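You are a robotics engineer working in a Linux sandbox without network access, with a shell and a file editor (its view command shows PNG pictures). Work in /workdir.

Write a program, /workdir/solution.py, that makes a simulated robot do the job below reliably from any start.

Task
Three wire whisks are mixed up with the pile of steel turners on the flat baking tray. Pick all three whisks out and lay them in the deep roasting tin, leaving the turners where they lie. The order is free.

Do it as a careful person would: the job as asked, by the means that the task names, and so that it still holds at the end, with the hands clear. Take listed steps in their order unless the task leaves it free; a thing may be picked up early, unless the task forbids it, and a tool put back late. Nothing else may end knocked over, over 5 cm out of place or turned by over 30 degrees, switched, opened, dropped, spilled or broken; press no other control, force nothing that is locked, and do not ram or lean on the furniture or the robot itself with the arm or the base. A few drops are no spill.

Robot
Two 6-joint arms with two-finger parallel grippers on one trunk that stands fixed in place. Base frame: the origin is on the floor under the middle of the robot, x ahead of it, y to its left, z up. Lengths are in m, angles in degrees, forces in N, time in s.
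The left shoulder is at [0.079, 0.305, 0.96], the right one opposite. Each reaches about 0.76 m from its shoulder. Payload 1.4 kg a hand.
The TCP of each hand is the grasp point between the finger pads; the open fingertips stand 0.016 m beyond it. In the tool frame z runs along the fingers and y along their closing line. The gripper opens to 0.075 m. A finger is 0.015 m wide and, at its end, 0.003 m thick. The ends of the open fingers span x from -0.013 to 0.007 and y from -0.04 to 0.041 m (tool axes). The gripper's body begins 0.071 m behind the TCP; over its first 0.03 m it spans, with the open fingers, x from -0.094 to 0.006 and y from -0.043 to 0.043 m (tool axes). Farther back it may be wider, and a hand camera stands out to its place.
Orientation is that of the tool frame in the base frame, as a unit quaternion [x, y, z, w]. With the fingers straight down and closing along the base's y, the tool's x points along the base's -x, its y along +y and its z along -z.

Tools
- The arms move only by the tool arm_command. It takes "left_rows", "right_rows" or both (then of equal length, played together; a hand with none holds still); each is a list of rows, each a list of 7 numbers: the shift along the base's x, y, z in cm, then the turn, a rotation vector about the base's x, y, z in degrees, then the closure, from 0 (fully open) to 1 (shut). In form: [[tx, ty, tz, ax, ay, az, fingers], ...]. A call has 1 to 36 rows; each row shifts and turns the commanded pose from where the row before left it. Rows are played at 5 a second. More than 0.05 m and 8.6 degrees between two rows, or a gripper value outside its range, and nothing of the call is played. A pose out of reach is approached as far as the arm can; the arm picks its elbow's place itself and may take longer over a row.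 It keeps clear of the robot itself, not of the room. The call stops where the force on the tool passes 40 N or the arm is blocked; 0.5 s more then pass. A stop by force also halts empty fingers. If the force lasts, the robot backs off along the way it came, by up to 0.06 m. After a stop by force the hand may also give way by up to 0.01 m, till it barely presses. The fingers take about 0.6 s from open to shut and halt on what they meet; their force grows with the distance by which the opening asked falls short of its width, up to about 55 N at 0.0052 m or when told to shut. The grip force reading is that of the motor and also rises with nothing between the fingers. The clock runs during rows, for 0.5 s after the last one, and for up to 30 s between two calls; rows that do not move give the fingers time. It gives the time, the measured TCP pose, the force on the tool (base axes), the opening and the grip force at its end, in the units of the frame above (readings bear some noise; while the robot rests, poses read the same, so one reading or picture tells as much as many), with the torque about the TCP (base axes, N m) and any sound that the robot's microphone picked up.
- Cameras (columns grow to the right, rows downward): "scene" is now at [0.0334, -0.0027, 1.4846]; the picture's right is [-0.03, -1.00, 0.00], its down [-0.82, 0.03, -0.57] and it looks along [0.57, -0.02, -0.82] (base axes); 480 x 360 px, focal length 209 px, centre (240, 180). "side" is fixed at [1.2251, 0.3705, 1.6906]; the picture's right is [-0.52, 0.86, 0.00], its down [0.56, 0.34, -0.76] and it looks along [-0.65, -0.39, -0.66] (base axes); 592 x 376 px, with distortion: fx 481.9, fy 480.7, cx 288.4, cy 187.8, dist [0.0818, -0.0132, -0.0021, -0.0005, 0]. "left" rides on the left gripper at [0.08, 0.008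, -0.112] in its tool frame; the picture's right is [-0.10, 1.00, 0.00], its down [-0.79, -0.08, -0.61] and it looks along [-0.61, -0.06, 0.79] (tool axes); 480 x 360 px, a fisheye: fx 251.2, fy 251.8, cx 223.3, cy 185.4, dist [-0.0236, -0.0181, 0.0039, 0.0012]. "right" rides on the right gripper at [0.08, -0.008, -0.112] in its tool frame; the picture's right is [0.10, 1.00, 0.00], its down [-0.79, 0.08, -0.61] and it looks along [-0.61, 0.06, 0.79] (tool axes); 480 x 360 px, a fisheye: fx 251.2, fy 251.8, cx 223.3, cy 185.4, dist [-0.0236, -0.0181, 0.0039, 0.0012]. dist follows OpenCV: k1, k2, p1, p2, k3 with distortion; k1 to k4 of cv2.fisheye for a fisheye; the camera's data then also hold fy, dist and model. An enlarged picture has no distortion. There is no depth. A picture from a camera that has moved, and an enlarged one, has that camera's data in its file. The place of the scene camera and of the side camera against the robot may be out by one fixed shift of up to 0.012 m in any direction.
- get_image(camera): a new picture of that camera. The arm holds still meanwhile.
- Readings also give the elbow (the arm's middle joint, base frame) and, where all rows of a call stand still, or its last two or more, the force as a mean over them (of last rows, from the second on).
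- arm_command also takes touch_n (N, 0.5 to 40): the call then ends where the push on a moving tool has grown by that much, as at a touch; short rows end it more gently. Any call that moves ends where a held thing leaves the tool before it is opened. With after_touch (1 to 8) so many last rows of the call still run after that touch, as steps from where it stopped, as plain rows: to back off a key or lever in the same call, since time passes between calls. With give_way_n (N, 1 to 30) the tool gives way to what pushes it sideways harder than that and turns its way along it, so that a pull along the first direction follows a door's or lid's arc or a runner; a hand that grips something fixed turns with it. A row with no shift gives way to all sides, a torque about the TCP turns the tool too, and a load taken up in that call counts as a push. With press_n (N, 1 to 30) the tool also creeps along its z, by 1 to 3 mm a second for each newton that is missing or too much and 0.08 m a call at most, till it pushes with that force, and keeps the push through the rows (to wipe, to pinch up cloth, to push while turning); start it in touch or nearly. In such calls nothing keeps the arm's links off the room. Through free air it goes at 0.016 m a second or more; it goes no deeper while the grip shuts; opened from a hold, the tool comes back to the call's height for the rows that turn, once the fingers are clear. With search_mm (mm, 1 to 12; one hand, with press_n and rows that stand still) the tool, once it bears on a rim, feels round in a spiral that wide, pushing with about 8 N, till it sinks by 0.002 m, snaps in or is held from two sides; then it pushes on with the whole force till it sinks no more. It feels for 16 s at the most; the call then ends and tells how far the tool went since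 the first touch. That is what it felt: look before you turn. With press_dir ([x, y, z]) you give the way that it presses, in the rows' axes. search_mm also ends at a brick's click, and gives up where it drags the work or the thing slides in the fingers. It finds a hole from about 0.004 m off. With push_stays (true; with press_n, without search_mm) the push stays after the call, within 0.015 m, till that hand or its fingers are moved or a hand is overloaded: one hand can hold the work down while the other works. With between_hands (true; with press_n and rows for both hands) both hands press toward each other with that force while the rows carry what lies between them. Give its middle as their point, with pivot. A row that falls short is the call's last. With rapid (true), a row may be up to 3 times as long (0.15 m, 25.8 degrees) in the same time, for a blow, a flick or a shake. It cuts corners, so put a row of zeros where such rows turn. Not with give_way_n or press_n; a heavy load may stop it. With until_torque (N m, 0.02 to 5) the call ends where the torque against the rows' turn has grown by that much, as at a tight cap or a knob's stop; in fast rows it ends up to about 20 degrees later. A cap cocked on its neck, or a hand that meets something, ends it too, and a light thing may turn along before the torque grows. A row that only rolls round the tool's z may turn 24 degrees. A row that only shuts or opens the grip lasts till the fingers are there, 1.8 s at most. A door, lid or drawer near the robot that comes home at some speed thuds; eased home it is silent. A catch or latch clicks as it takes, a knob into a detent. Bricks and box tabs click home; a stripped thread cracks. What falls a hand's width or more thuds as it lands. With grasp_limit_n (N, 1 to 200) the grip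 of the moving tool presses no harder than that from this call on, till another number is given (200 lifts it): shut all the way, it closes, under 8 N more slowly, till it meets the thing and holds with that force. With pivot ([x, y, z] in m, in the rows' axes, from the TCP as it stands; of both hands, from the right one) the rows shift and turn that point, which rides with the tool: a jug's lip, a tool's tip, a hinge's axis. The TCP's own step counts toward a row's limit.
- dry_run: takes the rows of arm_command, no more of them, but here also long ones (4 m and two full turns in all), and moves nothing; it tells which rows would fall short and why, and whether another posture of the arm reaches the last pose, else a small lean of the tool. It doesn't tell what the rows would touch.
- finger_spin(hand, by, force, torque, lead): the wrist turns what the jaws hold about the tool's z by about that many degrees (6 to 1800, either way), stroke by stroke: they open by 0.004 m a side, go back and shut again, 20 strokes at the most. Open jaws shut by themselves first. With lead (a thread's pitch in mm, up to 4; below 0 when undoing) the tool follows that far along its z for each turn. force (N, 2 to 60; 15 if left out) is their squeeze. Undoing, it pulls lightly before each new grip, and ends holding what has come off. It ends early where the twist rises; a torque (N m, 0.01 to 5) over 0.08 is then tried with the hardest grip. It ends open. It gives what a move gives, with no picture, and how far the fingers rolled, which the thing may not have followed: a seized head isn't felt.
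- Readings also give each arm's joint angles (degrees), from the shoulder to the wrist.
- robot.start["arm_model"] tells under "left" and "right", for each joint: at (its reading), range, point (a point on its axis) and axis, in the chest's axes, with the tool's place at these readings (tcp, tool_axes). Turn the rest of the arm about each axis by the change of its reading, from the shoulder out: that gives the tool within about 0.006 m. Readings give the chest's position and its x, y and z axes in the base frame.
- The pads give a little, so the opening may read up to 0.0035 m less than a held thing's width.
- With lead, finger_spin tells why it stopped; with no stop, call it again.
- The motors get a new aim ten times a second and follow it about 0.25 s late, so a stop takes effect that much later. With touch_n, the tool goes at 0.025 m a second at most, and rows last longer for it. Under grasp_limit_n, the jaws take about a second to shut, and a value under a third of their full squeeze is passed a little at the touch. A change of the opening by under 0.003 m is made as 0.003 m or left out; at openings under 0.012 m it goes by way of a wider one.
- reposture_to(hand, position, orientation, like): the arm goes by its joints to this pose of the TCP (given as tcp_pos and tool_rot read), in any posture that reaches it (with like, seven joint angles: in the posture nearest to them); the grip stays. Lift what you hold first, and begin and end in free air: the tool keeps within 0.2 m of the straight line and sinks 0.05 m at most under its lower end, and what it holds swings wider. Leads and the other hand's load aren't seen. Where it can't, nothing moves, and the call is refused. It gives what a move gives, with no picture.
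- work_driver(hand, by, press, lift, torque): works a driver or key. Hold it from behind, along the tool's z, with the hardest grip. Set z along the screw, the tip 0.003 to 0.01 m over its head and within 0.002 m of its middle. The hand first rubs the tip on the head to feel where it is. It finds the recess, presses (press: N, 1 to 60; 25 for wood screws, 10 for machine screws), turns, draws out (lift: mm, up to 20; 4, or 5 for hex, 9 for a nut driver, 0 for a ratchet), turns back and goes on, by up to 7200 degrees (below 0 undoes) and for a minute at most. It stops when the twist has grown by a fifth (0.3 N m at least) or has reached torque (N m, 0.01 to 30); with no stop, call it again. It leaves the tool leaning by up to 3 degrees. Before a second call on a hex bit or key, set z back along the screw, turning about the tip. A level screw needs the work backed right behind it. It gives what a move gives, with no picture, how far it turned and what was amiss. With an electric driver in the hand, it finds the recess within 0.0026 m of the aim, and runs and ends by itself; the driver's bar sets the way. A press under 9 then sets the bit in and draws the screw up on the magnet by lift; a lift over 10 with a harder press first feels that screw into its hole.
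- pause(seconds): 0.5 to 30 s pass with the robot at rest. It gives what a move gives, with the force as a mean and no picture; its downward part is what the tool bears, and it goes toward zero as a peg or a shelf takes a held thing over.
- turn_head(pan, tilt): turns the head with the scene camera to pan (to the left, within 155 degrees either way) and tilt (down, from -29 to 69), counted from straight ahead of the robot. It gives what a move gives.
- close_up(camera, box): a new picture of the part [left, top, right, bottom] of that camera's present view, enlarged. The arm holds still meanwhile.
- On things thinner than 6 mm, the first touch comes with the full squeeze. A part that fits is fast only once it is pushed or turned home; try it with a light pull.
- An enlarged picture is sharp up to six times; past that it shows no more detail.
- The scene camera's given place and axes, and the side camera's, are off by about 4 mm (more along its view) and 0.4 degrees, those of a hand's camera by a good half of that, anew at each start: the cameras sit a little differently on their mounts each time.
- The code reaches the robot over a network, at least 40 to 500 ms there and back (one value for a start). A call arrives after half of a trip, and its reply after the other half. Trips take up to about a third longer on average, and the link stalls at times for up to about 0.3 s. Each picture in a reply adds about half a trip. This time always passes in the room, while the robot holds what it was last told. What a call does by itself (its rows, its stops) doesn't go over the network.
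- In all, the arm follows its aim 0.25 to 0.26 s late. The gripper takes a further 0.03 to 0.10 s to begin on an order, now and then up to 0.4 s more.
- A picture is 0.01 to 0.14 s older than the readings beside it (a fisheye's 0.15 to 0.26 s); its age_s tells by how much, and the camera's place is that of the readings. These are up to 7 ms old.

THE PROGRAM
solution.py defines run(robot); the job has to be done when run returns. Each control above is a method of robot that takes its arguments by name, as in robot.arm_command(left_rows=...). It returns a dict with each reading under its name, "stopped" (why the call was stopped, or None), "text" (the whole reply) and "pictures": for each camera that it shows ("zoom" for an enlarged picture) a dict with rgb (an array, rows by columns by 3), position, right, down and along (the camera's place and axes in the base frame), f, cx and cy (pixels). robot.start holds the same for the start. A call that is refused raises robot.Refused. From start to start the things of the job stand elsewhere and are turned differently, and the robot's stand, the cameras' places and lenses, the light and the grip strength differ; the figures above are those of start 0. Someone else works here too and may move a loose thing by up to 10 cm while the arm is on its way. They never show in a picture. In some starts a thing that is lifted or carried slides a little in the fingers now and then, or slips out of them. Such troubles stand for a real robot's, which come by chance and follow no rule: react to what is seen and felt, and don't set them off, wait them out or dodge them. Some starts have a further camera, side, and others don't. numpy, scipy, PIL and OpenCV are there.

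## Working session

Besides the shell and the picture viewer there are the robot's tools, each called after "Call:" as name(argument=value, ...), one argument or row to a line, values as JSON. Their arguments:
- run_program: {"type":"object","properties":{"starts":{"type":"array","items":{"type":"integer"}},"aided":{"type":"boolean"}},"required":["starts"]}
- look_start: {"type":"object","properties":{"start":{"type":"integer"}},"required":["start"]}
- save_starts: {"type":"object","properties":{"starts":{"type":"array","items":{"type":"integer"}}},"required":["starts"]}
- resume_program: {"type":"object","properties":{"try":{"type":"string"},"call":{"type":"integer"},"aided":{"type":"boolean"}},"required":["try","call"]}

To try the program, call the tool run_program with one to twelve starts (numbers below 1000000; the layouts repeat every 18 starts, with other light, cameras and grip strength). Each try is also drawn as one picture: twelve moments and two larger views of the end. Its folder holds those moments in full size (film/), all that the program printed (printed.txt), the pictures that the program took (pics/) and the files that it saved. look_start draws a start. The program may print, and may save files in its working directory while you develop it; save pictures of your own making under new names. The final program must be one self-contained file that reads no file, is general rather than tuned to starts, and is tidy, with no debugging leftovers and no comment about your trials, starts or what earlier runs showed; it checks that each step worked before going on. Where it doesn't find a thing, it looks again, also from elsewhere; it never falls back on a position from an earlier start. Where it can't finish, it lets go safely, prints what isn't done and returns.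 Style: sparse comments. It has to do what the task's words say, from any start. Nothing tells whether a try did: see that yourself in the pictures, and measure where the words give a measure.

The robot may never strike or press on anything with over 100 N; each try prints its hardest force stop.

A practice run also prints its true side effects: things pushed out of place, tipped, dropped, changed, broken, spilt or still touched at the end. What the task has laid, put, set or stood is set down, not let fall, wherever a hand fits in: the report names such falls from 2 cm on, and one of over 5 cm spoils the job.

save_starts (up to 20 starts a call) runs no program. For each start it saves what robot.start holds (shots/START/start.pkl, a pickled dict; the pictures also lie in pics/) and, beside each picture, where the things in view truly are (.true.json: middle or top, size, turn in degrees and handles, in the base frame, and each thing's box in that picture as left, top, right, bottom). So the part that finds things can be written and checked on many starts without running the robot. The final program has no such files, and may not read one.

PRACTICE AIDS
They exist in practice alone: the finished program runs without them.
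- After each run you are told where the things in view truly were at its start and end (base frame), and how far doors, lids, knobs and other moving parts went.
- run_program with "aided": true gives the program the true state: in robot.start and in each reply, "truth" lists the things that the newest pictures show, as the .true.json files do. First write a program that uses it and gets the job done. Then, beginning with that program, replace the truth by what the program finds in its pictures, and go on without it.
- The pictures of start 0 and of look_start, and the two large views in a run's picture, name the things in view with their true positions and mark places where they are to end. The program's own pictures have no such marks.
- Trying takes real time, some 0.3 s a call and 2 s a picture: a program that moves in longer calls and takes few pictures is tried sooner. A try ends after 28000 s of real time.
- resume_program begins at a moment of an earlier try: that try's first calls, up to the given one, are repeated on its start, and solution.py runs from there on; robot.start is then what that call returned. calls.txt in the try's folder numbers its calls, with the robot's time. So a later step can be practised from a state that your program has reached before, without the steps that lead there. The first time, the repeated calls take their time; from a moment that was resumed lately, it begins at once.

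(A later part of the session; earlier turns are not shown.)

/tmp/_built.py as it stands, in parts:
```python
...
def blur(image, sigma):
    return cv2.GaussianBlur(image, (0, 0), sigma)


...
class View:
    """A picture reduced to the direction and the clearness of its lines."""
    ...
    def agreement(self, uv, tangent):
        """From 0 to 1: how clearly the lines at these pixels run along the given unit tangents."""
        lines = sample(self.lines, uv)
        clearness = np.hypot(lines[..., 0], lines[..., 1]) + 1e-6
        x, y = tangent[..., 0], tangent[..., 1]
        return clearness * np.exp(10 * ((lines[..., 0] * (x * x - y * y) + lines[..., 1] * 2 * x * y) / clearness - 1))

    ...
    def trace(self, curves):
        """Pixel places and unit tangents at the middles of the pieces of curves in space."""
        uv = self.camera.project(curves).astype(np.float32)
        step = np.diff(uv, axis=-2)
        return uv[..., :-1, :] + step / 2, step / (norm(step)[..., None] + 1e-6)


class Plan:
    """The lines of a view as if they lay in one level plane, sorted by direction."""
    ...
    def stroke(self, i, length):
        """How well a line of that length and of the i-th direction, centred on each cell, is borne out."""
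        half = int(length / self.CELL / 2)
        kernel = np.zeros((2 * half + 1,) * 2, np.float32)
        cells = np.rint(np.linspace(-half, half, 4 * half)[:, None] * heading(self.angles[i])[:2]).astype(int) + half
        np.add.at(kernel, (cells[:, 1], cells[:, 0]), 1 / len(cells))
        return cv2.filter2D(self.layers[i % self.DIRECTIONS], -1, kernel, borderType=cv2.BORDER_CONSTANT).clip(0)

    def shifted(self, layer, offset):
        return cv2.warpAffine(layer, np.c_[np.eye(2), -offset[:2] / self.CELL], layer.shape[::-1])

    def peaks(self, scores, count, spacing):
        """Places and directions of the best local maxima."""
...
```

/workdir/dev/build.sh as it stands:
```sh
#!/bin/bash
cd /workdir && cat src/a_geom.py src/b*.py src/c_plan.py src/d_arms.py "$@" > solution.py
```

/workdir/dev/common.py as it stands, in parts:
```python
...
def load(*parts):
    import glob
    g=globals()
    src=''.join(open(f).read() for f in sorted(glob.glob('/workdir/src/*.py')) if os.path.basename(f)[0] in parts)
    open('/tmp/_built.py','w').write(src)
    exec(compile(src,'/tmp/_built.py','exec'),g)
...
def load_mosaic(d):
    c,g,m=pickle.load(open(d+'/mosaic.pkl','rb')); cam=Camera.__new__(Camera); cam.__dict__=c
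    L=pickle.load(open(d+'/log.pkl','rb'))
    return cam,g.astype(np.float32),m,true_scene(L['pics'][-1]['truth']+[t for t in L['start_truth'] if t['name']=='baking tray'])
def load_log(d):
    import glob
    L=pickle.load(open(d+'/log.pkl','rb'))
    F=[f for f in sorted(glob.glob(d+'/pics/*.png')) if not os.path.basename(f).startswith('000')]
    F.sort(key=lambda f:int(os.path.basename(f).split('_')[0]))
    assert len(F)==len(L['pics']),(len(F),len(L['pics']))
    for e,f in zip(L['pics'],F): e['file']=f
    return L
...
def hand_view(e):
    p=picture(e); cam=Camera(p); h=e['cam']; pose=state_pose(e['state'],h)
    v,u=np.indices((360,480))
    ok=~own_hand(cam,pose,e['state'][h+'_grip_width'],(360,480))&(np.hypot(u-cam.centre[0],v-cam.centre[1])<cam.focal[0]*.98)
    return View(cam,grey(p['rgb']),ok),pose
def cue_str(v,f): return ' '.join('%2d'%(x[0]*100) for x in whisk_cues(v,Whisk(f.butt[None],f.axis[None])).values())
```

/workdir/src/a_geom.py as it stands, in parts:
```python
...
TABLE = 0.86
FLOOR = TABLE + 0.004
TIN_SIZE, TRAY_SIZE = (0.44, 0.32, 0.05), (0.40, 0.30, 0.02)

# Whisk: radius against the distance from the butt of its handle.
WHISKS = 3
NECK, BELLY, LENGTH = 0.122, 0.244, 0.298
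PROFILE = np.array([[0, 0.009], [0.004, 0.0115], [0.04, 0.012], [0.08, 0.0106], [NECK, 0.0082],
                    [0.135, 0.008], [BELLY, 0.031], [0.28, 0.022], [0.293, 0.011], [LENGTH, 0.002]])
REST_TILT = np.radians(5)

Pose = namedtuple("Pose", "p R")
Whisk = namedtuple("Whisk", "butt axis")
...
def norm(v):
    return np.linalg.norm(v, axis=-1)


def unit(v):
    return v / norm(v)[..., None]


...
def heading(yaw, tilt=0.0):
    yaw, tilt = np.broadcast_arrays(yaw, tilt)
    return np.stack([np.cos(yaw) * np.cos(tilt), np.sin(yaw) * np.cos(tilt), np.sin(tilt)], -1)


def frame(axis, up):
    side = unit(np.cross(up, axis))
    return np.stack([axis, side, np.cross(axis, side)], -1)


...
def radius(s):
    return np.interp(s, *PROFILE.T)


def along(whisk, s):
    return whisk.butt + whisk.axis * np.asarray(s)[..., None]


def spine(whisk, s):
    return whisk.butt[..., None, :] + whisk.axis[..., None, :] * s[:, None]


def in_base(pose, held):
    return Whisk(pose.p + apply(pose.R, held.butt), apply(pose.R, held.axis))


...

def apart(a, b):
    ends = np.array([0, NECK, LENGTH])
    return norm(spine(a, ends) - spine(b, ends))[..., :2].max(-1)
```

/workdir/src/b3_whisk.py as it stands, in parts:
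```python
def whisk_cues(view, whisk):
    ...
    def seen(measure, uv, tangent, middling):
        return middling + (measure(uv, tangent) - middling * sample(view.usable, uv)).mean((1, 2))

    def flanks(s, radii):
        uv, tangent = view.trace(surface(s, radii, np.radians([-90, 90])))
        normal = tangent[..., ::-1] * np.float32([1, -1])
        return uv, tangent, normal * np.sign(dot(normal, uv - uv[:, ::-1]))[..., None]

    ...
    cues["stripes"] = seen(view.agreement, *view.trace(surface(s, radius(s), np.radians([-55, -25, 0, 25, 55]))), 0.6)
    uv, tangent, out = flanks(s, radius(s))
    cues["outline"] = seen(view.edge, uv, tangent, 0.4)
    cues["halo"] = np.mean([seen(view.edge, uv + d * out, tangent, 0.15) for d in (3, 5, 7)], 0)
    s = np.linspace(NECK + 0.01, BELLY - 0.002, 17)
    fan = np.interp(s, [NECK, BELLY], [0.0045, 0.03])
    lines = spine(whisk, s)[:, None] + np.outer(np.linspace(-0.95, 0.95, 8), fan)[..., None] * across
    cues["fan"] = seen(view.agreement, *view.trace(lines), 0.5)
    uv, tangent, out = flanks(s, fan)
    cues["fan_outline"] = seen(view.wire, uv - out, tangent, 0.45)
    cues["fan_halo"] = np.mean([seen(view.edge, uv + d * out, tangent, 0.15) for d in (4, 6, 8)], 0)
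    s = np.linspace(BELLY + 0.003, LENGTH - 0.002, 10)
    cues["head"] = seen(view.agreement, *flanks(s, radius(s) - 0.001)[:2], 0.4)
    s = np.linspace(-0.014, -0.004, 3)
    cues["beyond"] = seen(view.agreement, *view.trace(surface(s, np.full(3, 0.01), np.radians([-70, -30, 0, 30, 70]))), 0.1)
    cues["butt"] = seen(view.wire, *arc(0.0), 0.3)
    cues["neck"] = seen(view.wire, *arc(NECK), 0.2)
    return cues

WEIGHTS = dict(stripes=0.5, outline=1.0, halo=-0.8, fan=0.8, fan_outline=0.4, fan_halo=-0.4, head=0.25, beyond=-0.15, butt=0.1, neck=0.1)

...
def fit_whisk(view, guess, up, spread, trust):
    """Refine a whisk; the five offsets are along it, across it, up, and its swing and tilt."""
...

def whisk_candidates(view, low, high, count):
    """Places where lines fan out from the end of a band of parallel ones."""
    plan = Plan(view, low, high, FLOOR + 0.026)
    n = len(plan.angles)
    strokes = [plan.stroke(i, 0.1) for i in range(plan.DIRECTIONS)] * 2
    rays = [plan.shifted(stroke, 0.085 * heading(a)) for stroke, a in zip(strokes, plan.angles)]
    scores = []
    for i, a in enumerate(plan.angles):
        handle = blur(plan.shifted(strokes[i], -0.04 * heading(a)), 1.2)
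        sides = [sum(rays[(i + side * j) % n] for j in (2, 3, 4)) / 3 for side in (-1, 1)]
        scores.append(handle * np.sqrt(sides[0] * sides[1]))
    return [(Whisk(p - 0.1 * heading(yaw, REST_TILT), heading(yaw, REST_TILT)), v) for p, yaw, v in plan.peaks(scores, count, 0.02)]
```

View /workdir/dev/t.png

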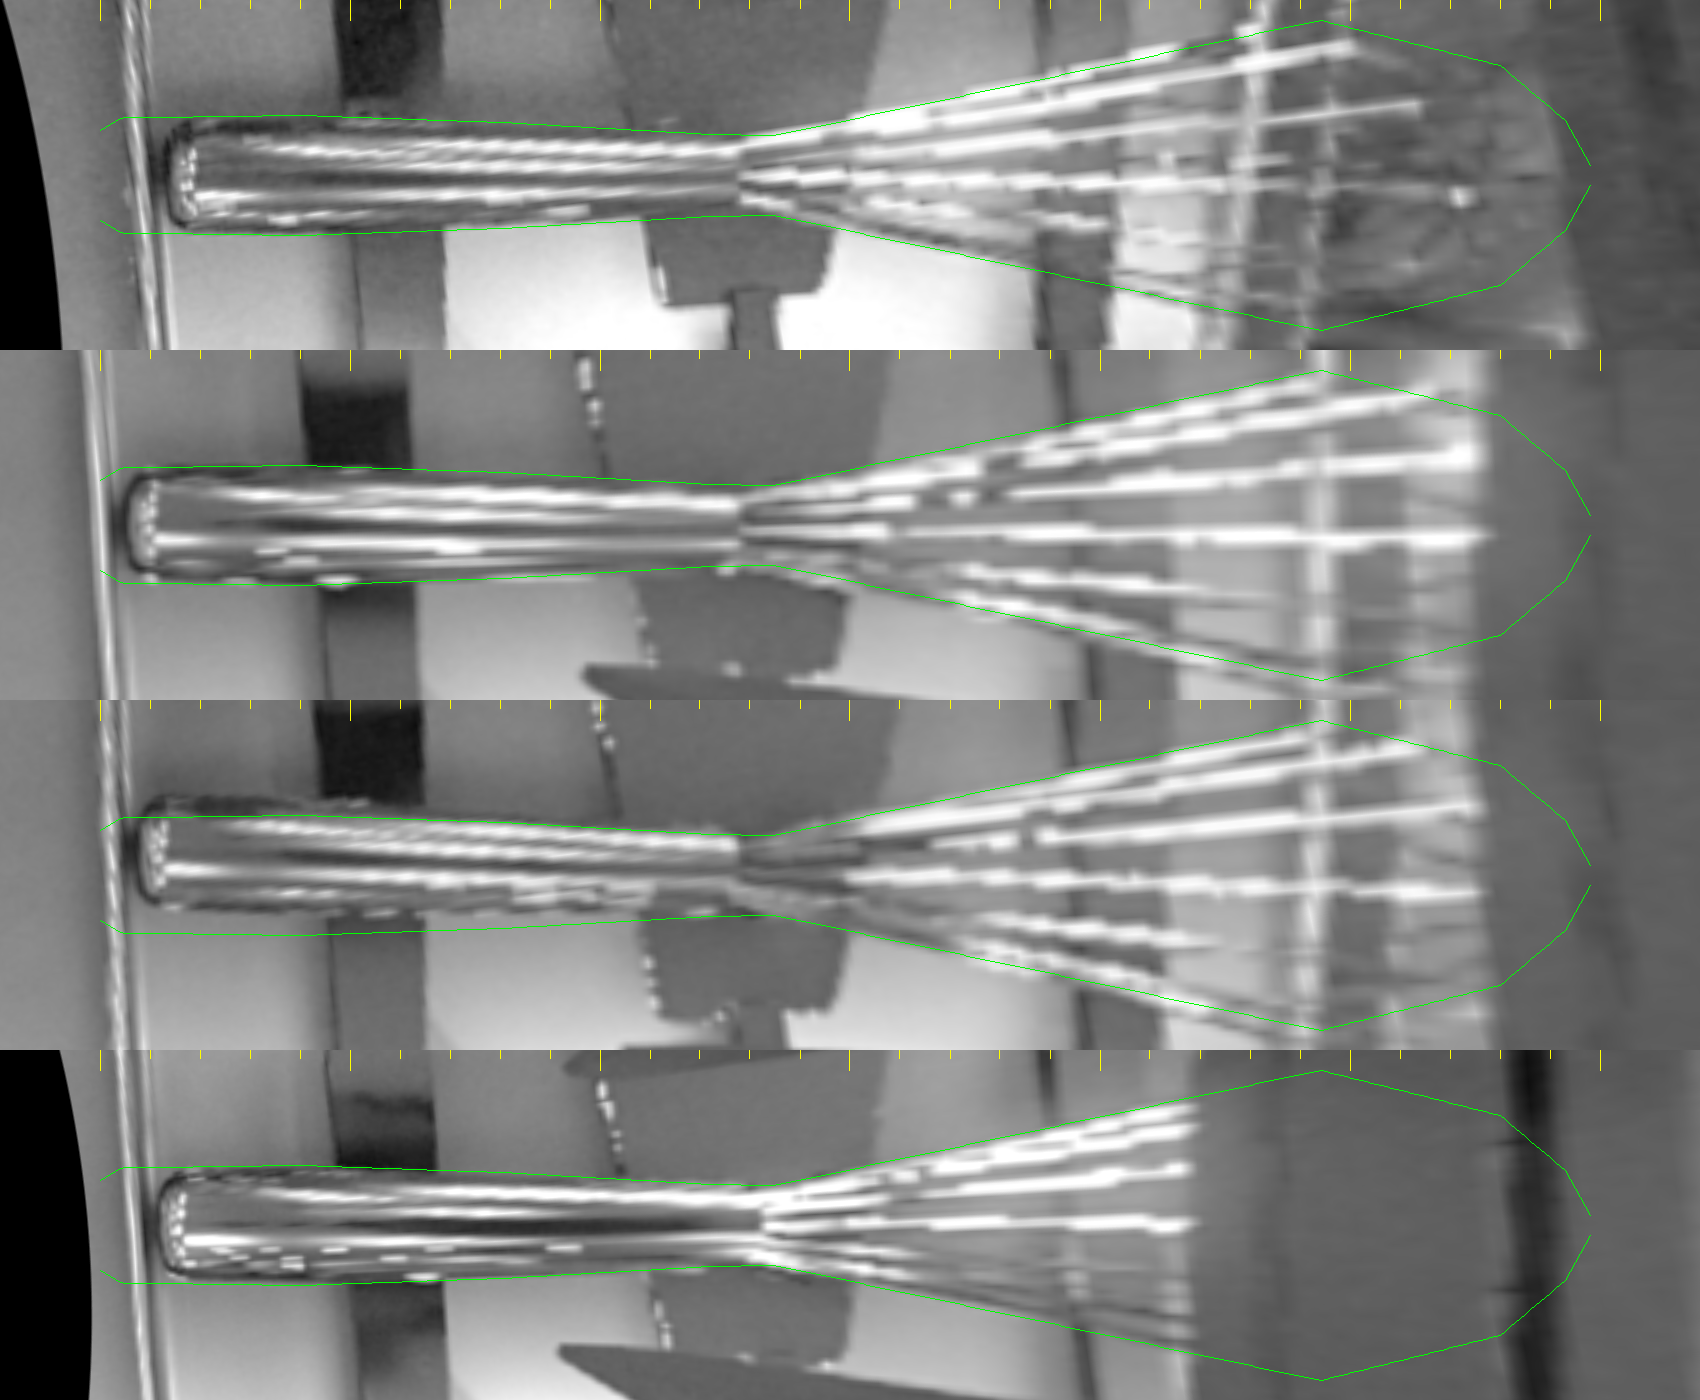

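```bash
cd /workdir && python3 - <<'E'
s=open('src/a_geom.py').read()
a=s.index('NECK, BELLY, LENGTH'); b=s.index('REST_TILT =')
s=s[:a]+'''NECK, BELLY, LENGTH = 0.119, 0.241, 0.294
PROFILE = np.array([[0, 0.0085], [0.004, 0.011], [0.04, 0.0113], [0.08, 0.01], [NECK, 0.0077],
                    [0.133, 0.0077], [BELLY, 0.031], [0.277, 0.022], [0.289, 0.011], [LENGTH, 0.002]])
'''+s[b:]
s=s.replace('''FLOOR = TABLE + 0.004
''','''FLOOR = TABLE + 0.004
TURNERS = FLOOR + 0.008
''')
s=s.replace('''def apart(a, b):
    ends = np.array([0, NECK, LENGTH])
    return norm(spine(a, ends) - spine(b, ends))[..., :2].max(-1)
''','''def apart(a, b):
    places = np.array([0, NECK])
    return norm(spine(a, places) - spine(b, places)).max(-1)


def crossing(a, b):
    """For each place on a's axis, the nearest place on b's, seen from above, and how far off that is."""
    distances = cdist(spine(a, FINE)[:, :2], spine(b, FINE)[:, :2])
    return FINE[distances.argmin(1)], distances.min(1)


def rests_on(a, b):
    s, distance = crossing(a, b)
    return np.where(distance < 0.5 * (radius(FINE) + radius(s)), along(b, s)[:, 2] + 0.7 * radius(s), 0)
''')
s=s.replace('''REST_TILT = np.radians(5)
''','''BALANCE, REST_TILT = 0.11, np.radians(5)
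FINE = np.linspace(0.004, LENGTH - 0.004, 58)
''')
open('src/a_geom.py','w').write(s)

s=open('src/b3_whisk.py').read()
s=s.replace('''    uv, tangent, out = flanks(s, fan)
''','''    uv, tangent, _ = flanks(s, 0.85 * fan)
    straight = view.trace(spine(whisk, s))[1][:, None]
    cues["flare"] = seen(lambda uv, tangent: view.agreement(uv, tangent) - view.agreement(uv, straight), uv, tangent, 0.15)
    uv, tangent, out = flanks(s, fan)
''')
s=s.replace("fan=0.8, fan_outline","fan=0.8, flare=0.6, fan_outline")
a=s.index('def whisk_candidates')
s=s[:a]+'''def whisk_candidates(view, low, high, z, count):
    """Places where lines fan out from the end of a band of parallel ones."""
    plan = Plan(view, low, high, z)
    n = len(plan.angles)
    strokes = [plan.stroke(i, 0.1) for i in range(plan.DIRECTIONS)] * 2
    rays = [plan.shifted(stroke, 0.085 * heading(a)) for stroke, a in zip(strokes, plan.angles)]
    scores = []
    for i, a in enumerate(plan.angles):
        handle = blur(plan.shifted(strokes[i], -0.04 * heading(a)), 1.2)
        sides = [sum(rays[(i + side * j) % n] for j in (2, 3, 4)) / 3 for side in (-1, 1)]
        scores.append(handle * np.sqrt(sides[0] * sides[1]))
    return [Whisk(p - 0.1 * heading(yaw, REST_TILT), heading(yaw, REST_TILT)) for p, yaw, _ in plan.peaks(scores, count, 0.016)]


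def distinct(fits):
    """Fits from the best down, without those that repeat a better one."""
    kept = []
    for whisk, score in sorted(fits, key=lambda fit: -fit[1]):
        if all((crossing(whisk, other)[1] < 0.014).mean() < 0.4 for other, _ in kept):
            kept.append((whisk, score))
    return kept

'''
open('src/b3_whisk.py','w').write(s)
E
cat > dev/t4.py <<'E'
exec(open('/workdir/dev/common.py').read()); load('a','b','c')
for s in (0,2,3,4,5,7,11):
    cam,g,m,sc=load_mosaic(f'runs/006_start{s}')
    t0=time.time(); v=View(cam,g,m); print('start',s)
    F=distinct([fit_whisk(v,w,Z,[.012,.005,.004,.04,.06],[.05,.03,.01,.2,.1]) for w in whisk_candidates(v,(.2,-.66),(1.02,.74),FLOOR+.026,12)])
    for f,score in F[:5]:
        t=min(sc.whisks,key=lambda t:norm(along(t,.146)-along(f,.146)))
        print('  %.2f'%score,((along(f,.146)-along(t,.146))*1000).round(),'tilt %.1f'%np.degrees(np.arcsin(f.axis[2])),cue_str(v,f))
    print(time.time()-t0)
E
python3 dev/t4.py
cat > dev/t5.py <<'E'
exec(open('/workdir/dev/common.py').read()); load('a','b','c')
rng=np.random.default_rng(1)
for st in (1,0,3,4):
  L=load_log(f'runs/007_start{st}')
  for e in L['pics']:
    if e['tag'] not in('back0.12','back0.08','back0.05','back0'): continue
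    v,pose=hand_view(e); g=in_base(pose,Whisk(*e['guess'])); A=frame(g.axis,Z); R=[]
    for k in range(6):
        d=rng.normal(size=3)*[.008,.008,.0]*(k>0); g2=Whisk(g.butt+A@d,unit(g.axis+A@(rng.normal(size=3)*[0,.04,.0])*(k>0)))
        f,sc=fit_whisk(v,g2,Z,[.012,.012,.001,.06,.04],[.05,.05,.001,.3,.04])
        R.append([sc*100,*((along(f,.1)-along(g,.1))@A*1000),*np.degrees(f.axis@A)[1:]])
    c=along(g,.12)
    F=distinct([fit_whisk(v,w,Z,[.012,.005,.001,.04,.04],[.05,.05,.001,.3,.04]) for w in whisk_candidates(v,c[:2]-.3,c[:2]+.3,c[2],6)])
    print(st,e['tag'],np.mean(R,0).round(1),np.std(R,0).round(1),[(round(float(s),2),round(float(apart(w,g))*1000)) for w,s in F])
E
python3 dev/t5.py
```

```text
start 0
  2.42 [ 7.  5. -4.] tilt 4.9 94 76 20 78 35 73 17 63  0 71 47
  2.32 [ 2. -3.  2.] tilt 4.6 87 62 20 84 37 78 24 72  0 69 49
  2.24 [-4. -4.  6.] tilt 4.6 89 66 22 78 34 70 19 72  0 61 37
  1.42 [113. -16.  -3.] tilt 0.3 86 60 18 59 -15 33 12  2  0 51 15
  1.31 [-80.   2.  -6.] tilt 1.5 73 65 25 59 -12 29 20  8 22 49 14
2.628896713256836
start 2
  2.31 [-7. -2.  2.] tilt 6.4 94 61 13 80 42 67 12 56  0 39 40
  2.24 [-6. -6.  1.] tilt 3.7 88 52 14 85 42 63 17 76  0 55 25
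  2.01 [-3.  1. -4.] tilt 4.4 87 49 15 72 34 65 11 43  0 53 39
  1.23 [107.  -1.  -4.] tilt 4.5 77 41 10 55 -12 25  7  3  0 63 13
  1.20 [  58. -211.   -6.] tilt 8.0 81 45  5 53 -23 22  6  0 12 44 12
2.6039199829101562
start 3
  2.36 [-3.  2.  4.] tilt 2.9 90 72 17 84 39 68 19 41  0 75 51
  2.30 [ 2. -0. -3.] tilt 5.5 91 62 21 88 37 74 20 59  0 51 47
  2.29 [-2. -0.  1.] tilt 6.4 94 59 22 83 41 73 19 63  0 66 48
  1.34 [-122. -411.    3.] tilt 8.9 74 53  9 41  2 39  9  0  0 23 13
  1.30 [101.  10.  -7.] tilt 0.4 91 48 17 60 -16 25 11  9  0 36  8
2.5285885334014893
start 4
  2.20 [ 4. 10. -4.] tilt 5.2 90 66 23 77 39 63  9 47  0 65 24
  2.12 [ 0.  0. -0.] tilt 2.6 89 53 17 80 34 60 14 60  0 56 32
  2.10 [-7. -2. 15.] tilt 7.4 88 52 13 68 38 56  8 75  0 68 40
  1.27 [111.  -6.  -6.] tilt 1.5 87 49  9 54 -17 20 10  3  0 33 10
  1.24 [  87. -199.    4.] tilt 14.4 91 44  4 54 -21 20  5  0  7 36 11
2.7961840629577637
start 5
  2.33 [-5.  4.  3.] tilt 2.0 90 66 10 75 35 66 13 67  0 71 43
  2.22 [-10.  -5.  10.] tilt 4.5 87 53 16 82 41 64 17 70  0 66 58
  1.99 [ 2.  7. -6.] tilt 5.6 88 53 18 69 37 63 14 42  0 53 33
  1.41 [104.  10.  -7.] tilt 1.2 88 52  4 61 -26 26  7 14  1 32  8
  1.20 [  62. -292.   -2.] tilt 9.5 89 61 12 53 -25 28 10  0 83  9 12
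2.794586420059204
start 7
  2.22 [-6. -5.  1.] tilt 5.1 86 62 19 78 40 71 15 47  0 55 55
  2.21 [-4. -8. -1.] tilt 4.8 90 56 22 82 40 75 26 69  0 57 44
  2.09 [-11.  -9.   5.] tilt 5.9 87 61 21 75 39 71 20 28  0 66 34
  1.45 [101.  -4. -10.] tilt 2.4 87 55 13 64 -30 36  7 26  0 53 13
  1.30 [ 128. -527.   -7.] tilt -7.2 80 66 16 56 -21 35 13  2 28 24 16
2.678962230682373
start 11
  2.21 [ 4. -5.  8.] tilt 5.7 89 54 12 76 40 64 11 70  0 49 33
  2.18 [14. -2. -6.] tilt 3.4 88 55 17 86 38 61 16 57  0 42 40
  2.12 [12. -2. -2.] tilt 4.2 85 58 15 74 31 62 12 60  0 57 39
  1.28 [  92. -337.  -11.] tilt 6.8 78 50  8 48 -11 27 14  4  0 72  9
  1.10 [119.   7.  -2.] tilt 4.1 75 33  9 55 -14 23  6  1  0 35  6
2.51566743850708
1 back0.12 [150.1 -13.6  -7.4  -0.4   1.1  -4.9] [0.2 0.1 0.  0.1 0.  0.1] [(1.47, 21), (1.27, 164), (1.16, 358), (1.15, 307)]
1 back0.08 [154.8 -12.7  -4.6  -0.2   1.3  -1.5] [0.1 0.  0.  0.  0.  0. ] [(1.51, 17), (1.4, 153), (1.26, 290), (1.19, 331), (1.15, 163)]
1 back0.05 [159.8 -10.5  -2.3  -0.8   1.6  -3.6] [0.3 0.7 0.1 0.1 0.2 1.1] [(1.59, 19), (1.51, 99), (1.19, 162), (1.09, 295), (0.91, 240)]
1 back0 [150.9 -14.2  -0.5  -0.4   1.3  -1.5] [0.1 0.6 0.1 0.1 0.  0.3] [(1.51, 20), (1.41, 104), (1.31, 160), (1.13, 282), (1.07, 337), (1.02, 320)]
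0 back0.12 [164.9  10.    8.   -0.3  -2.1   2. ] [0.1 0.2 0.  0.1 0.  0.1] [(1.78, 212), (1.65, 15), (1.23, 265), (1.02, 204), (0.91, 121)]
0 back0.08 [182.4   6.3   4.6  -0.   -1.7  -2.2] [1.  1.9 0.4 0.4 0.2 0.6] [(1.84, 12), (1.68, 209), (1.43, 444), (1.21, 209), (1.16, 301), (1.13, 173)]
0 back0.05 [ 1.865e+02  4.800e+00  4.300e+00  5.000e-01 -9.000e-01 -1.000e-01] [0.1 0.  0.  0.1 0.  0.1] [(1.87, 8), (1.74, 207), (1.47, 399), (1.21, 189), (1.07, 169)]
0 back0 [ 1.547e+02 -2.300e+00  1.400e+00  1.000e-01 -1.800e+00 -1.100e+00] [0.3 0.1 0.1 0.1 0.  0.1] [(1.57, 205), (1.55, 5), (1.54, 436), (1.36, 211), (1.27, 205), (0.89, 451)]
3 back0.12 [169.    0.2   2.   -0.4  -2.4   1.2] [0.2 0.4 0.  0.1 0.4 1.6] [(1.69, 7), (1.61, 193), (1.28, 317), (1.02, 288), (0.97, 173), (0.81, 255)]
3 back0.08 [180.8   2.9   1.   -0.3  -0.5  -4.1] [0.4 0.2 0.1 0.2 0.1 0.2] [(1.81, 9), (1.46, 192), (1.3, 315), (1.16, 273), (0.99, 172), (0.8, 120)]
3 back0.05 [177.8   3.7   1.5   0.2  -0.2  -2.6] [0.  0.  0.  0.1 0.  0.1] [(1.78, 8), (1.67, 118), (1.45, 191), (1.22, 265), (1.18, 324), (1.07, 197)]
3 back0 [ 1.477e+02  1.000e-01  1.400e+00  6.000e-01 -9.000e-01 -3.000e-01] [0.2 0.  0.  0.1 0.  0.2] [(1.51, 189), (1.47, 3), (1.32, 465), (1.25, 332), (1.16, 264), (0.95, 477)]
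4 back0.12 [160.4  -1.3   3.3  -0.3   2.6   0.7] [0.1 0.1 0.  0.2 0.  0.1] [(1.76, 107), (1.6, 5), (1.58, 187), (1.28, 371), (1.17, 261)]
4 back0.08 [179.3  -3.    2.6  -0.2   2.5  -2.2] [0.1 0.  0.  0.1 0.  0. ] [(1.79, 8), (1.66, 110), (1.63, 186), (1.33, 343), (1.2, 204)]
4 back0.05 [183.1  -4.1   2.5  -0.4   2.6  -2. ] [0.1 0.  0.  0.1 0.  0.1] [(1.81, 8), (1.6, 105), (1.53, 184), (1.33, 174), (1.25, 292), (1.19, 198)]
4 back0 [161.5 -12.    2.   -0.3   2.5  -1.2] [0.2 0.1 0.  0.  0.  0.2] [(1.6, 18), (1.55, 101), (1.48, 175), (1.3, 54), (1.14, 227), (0.92, 286)]
```

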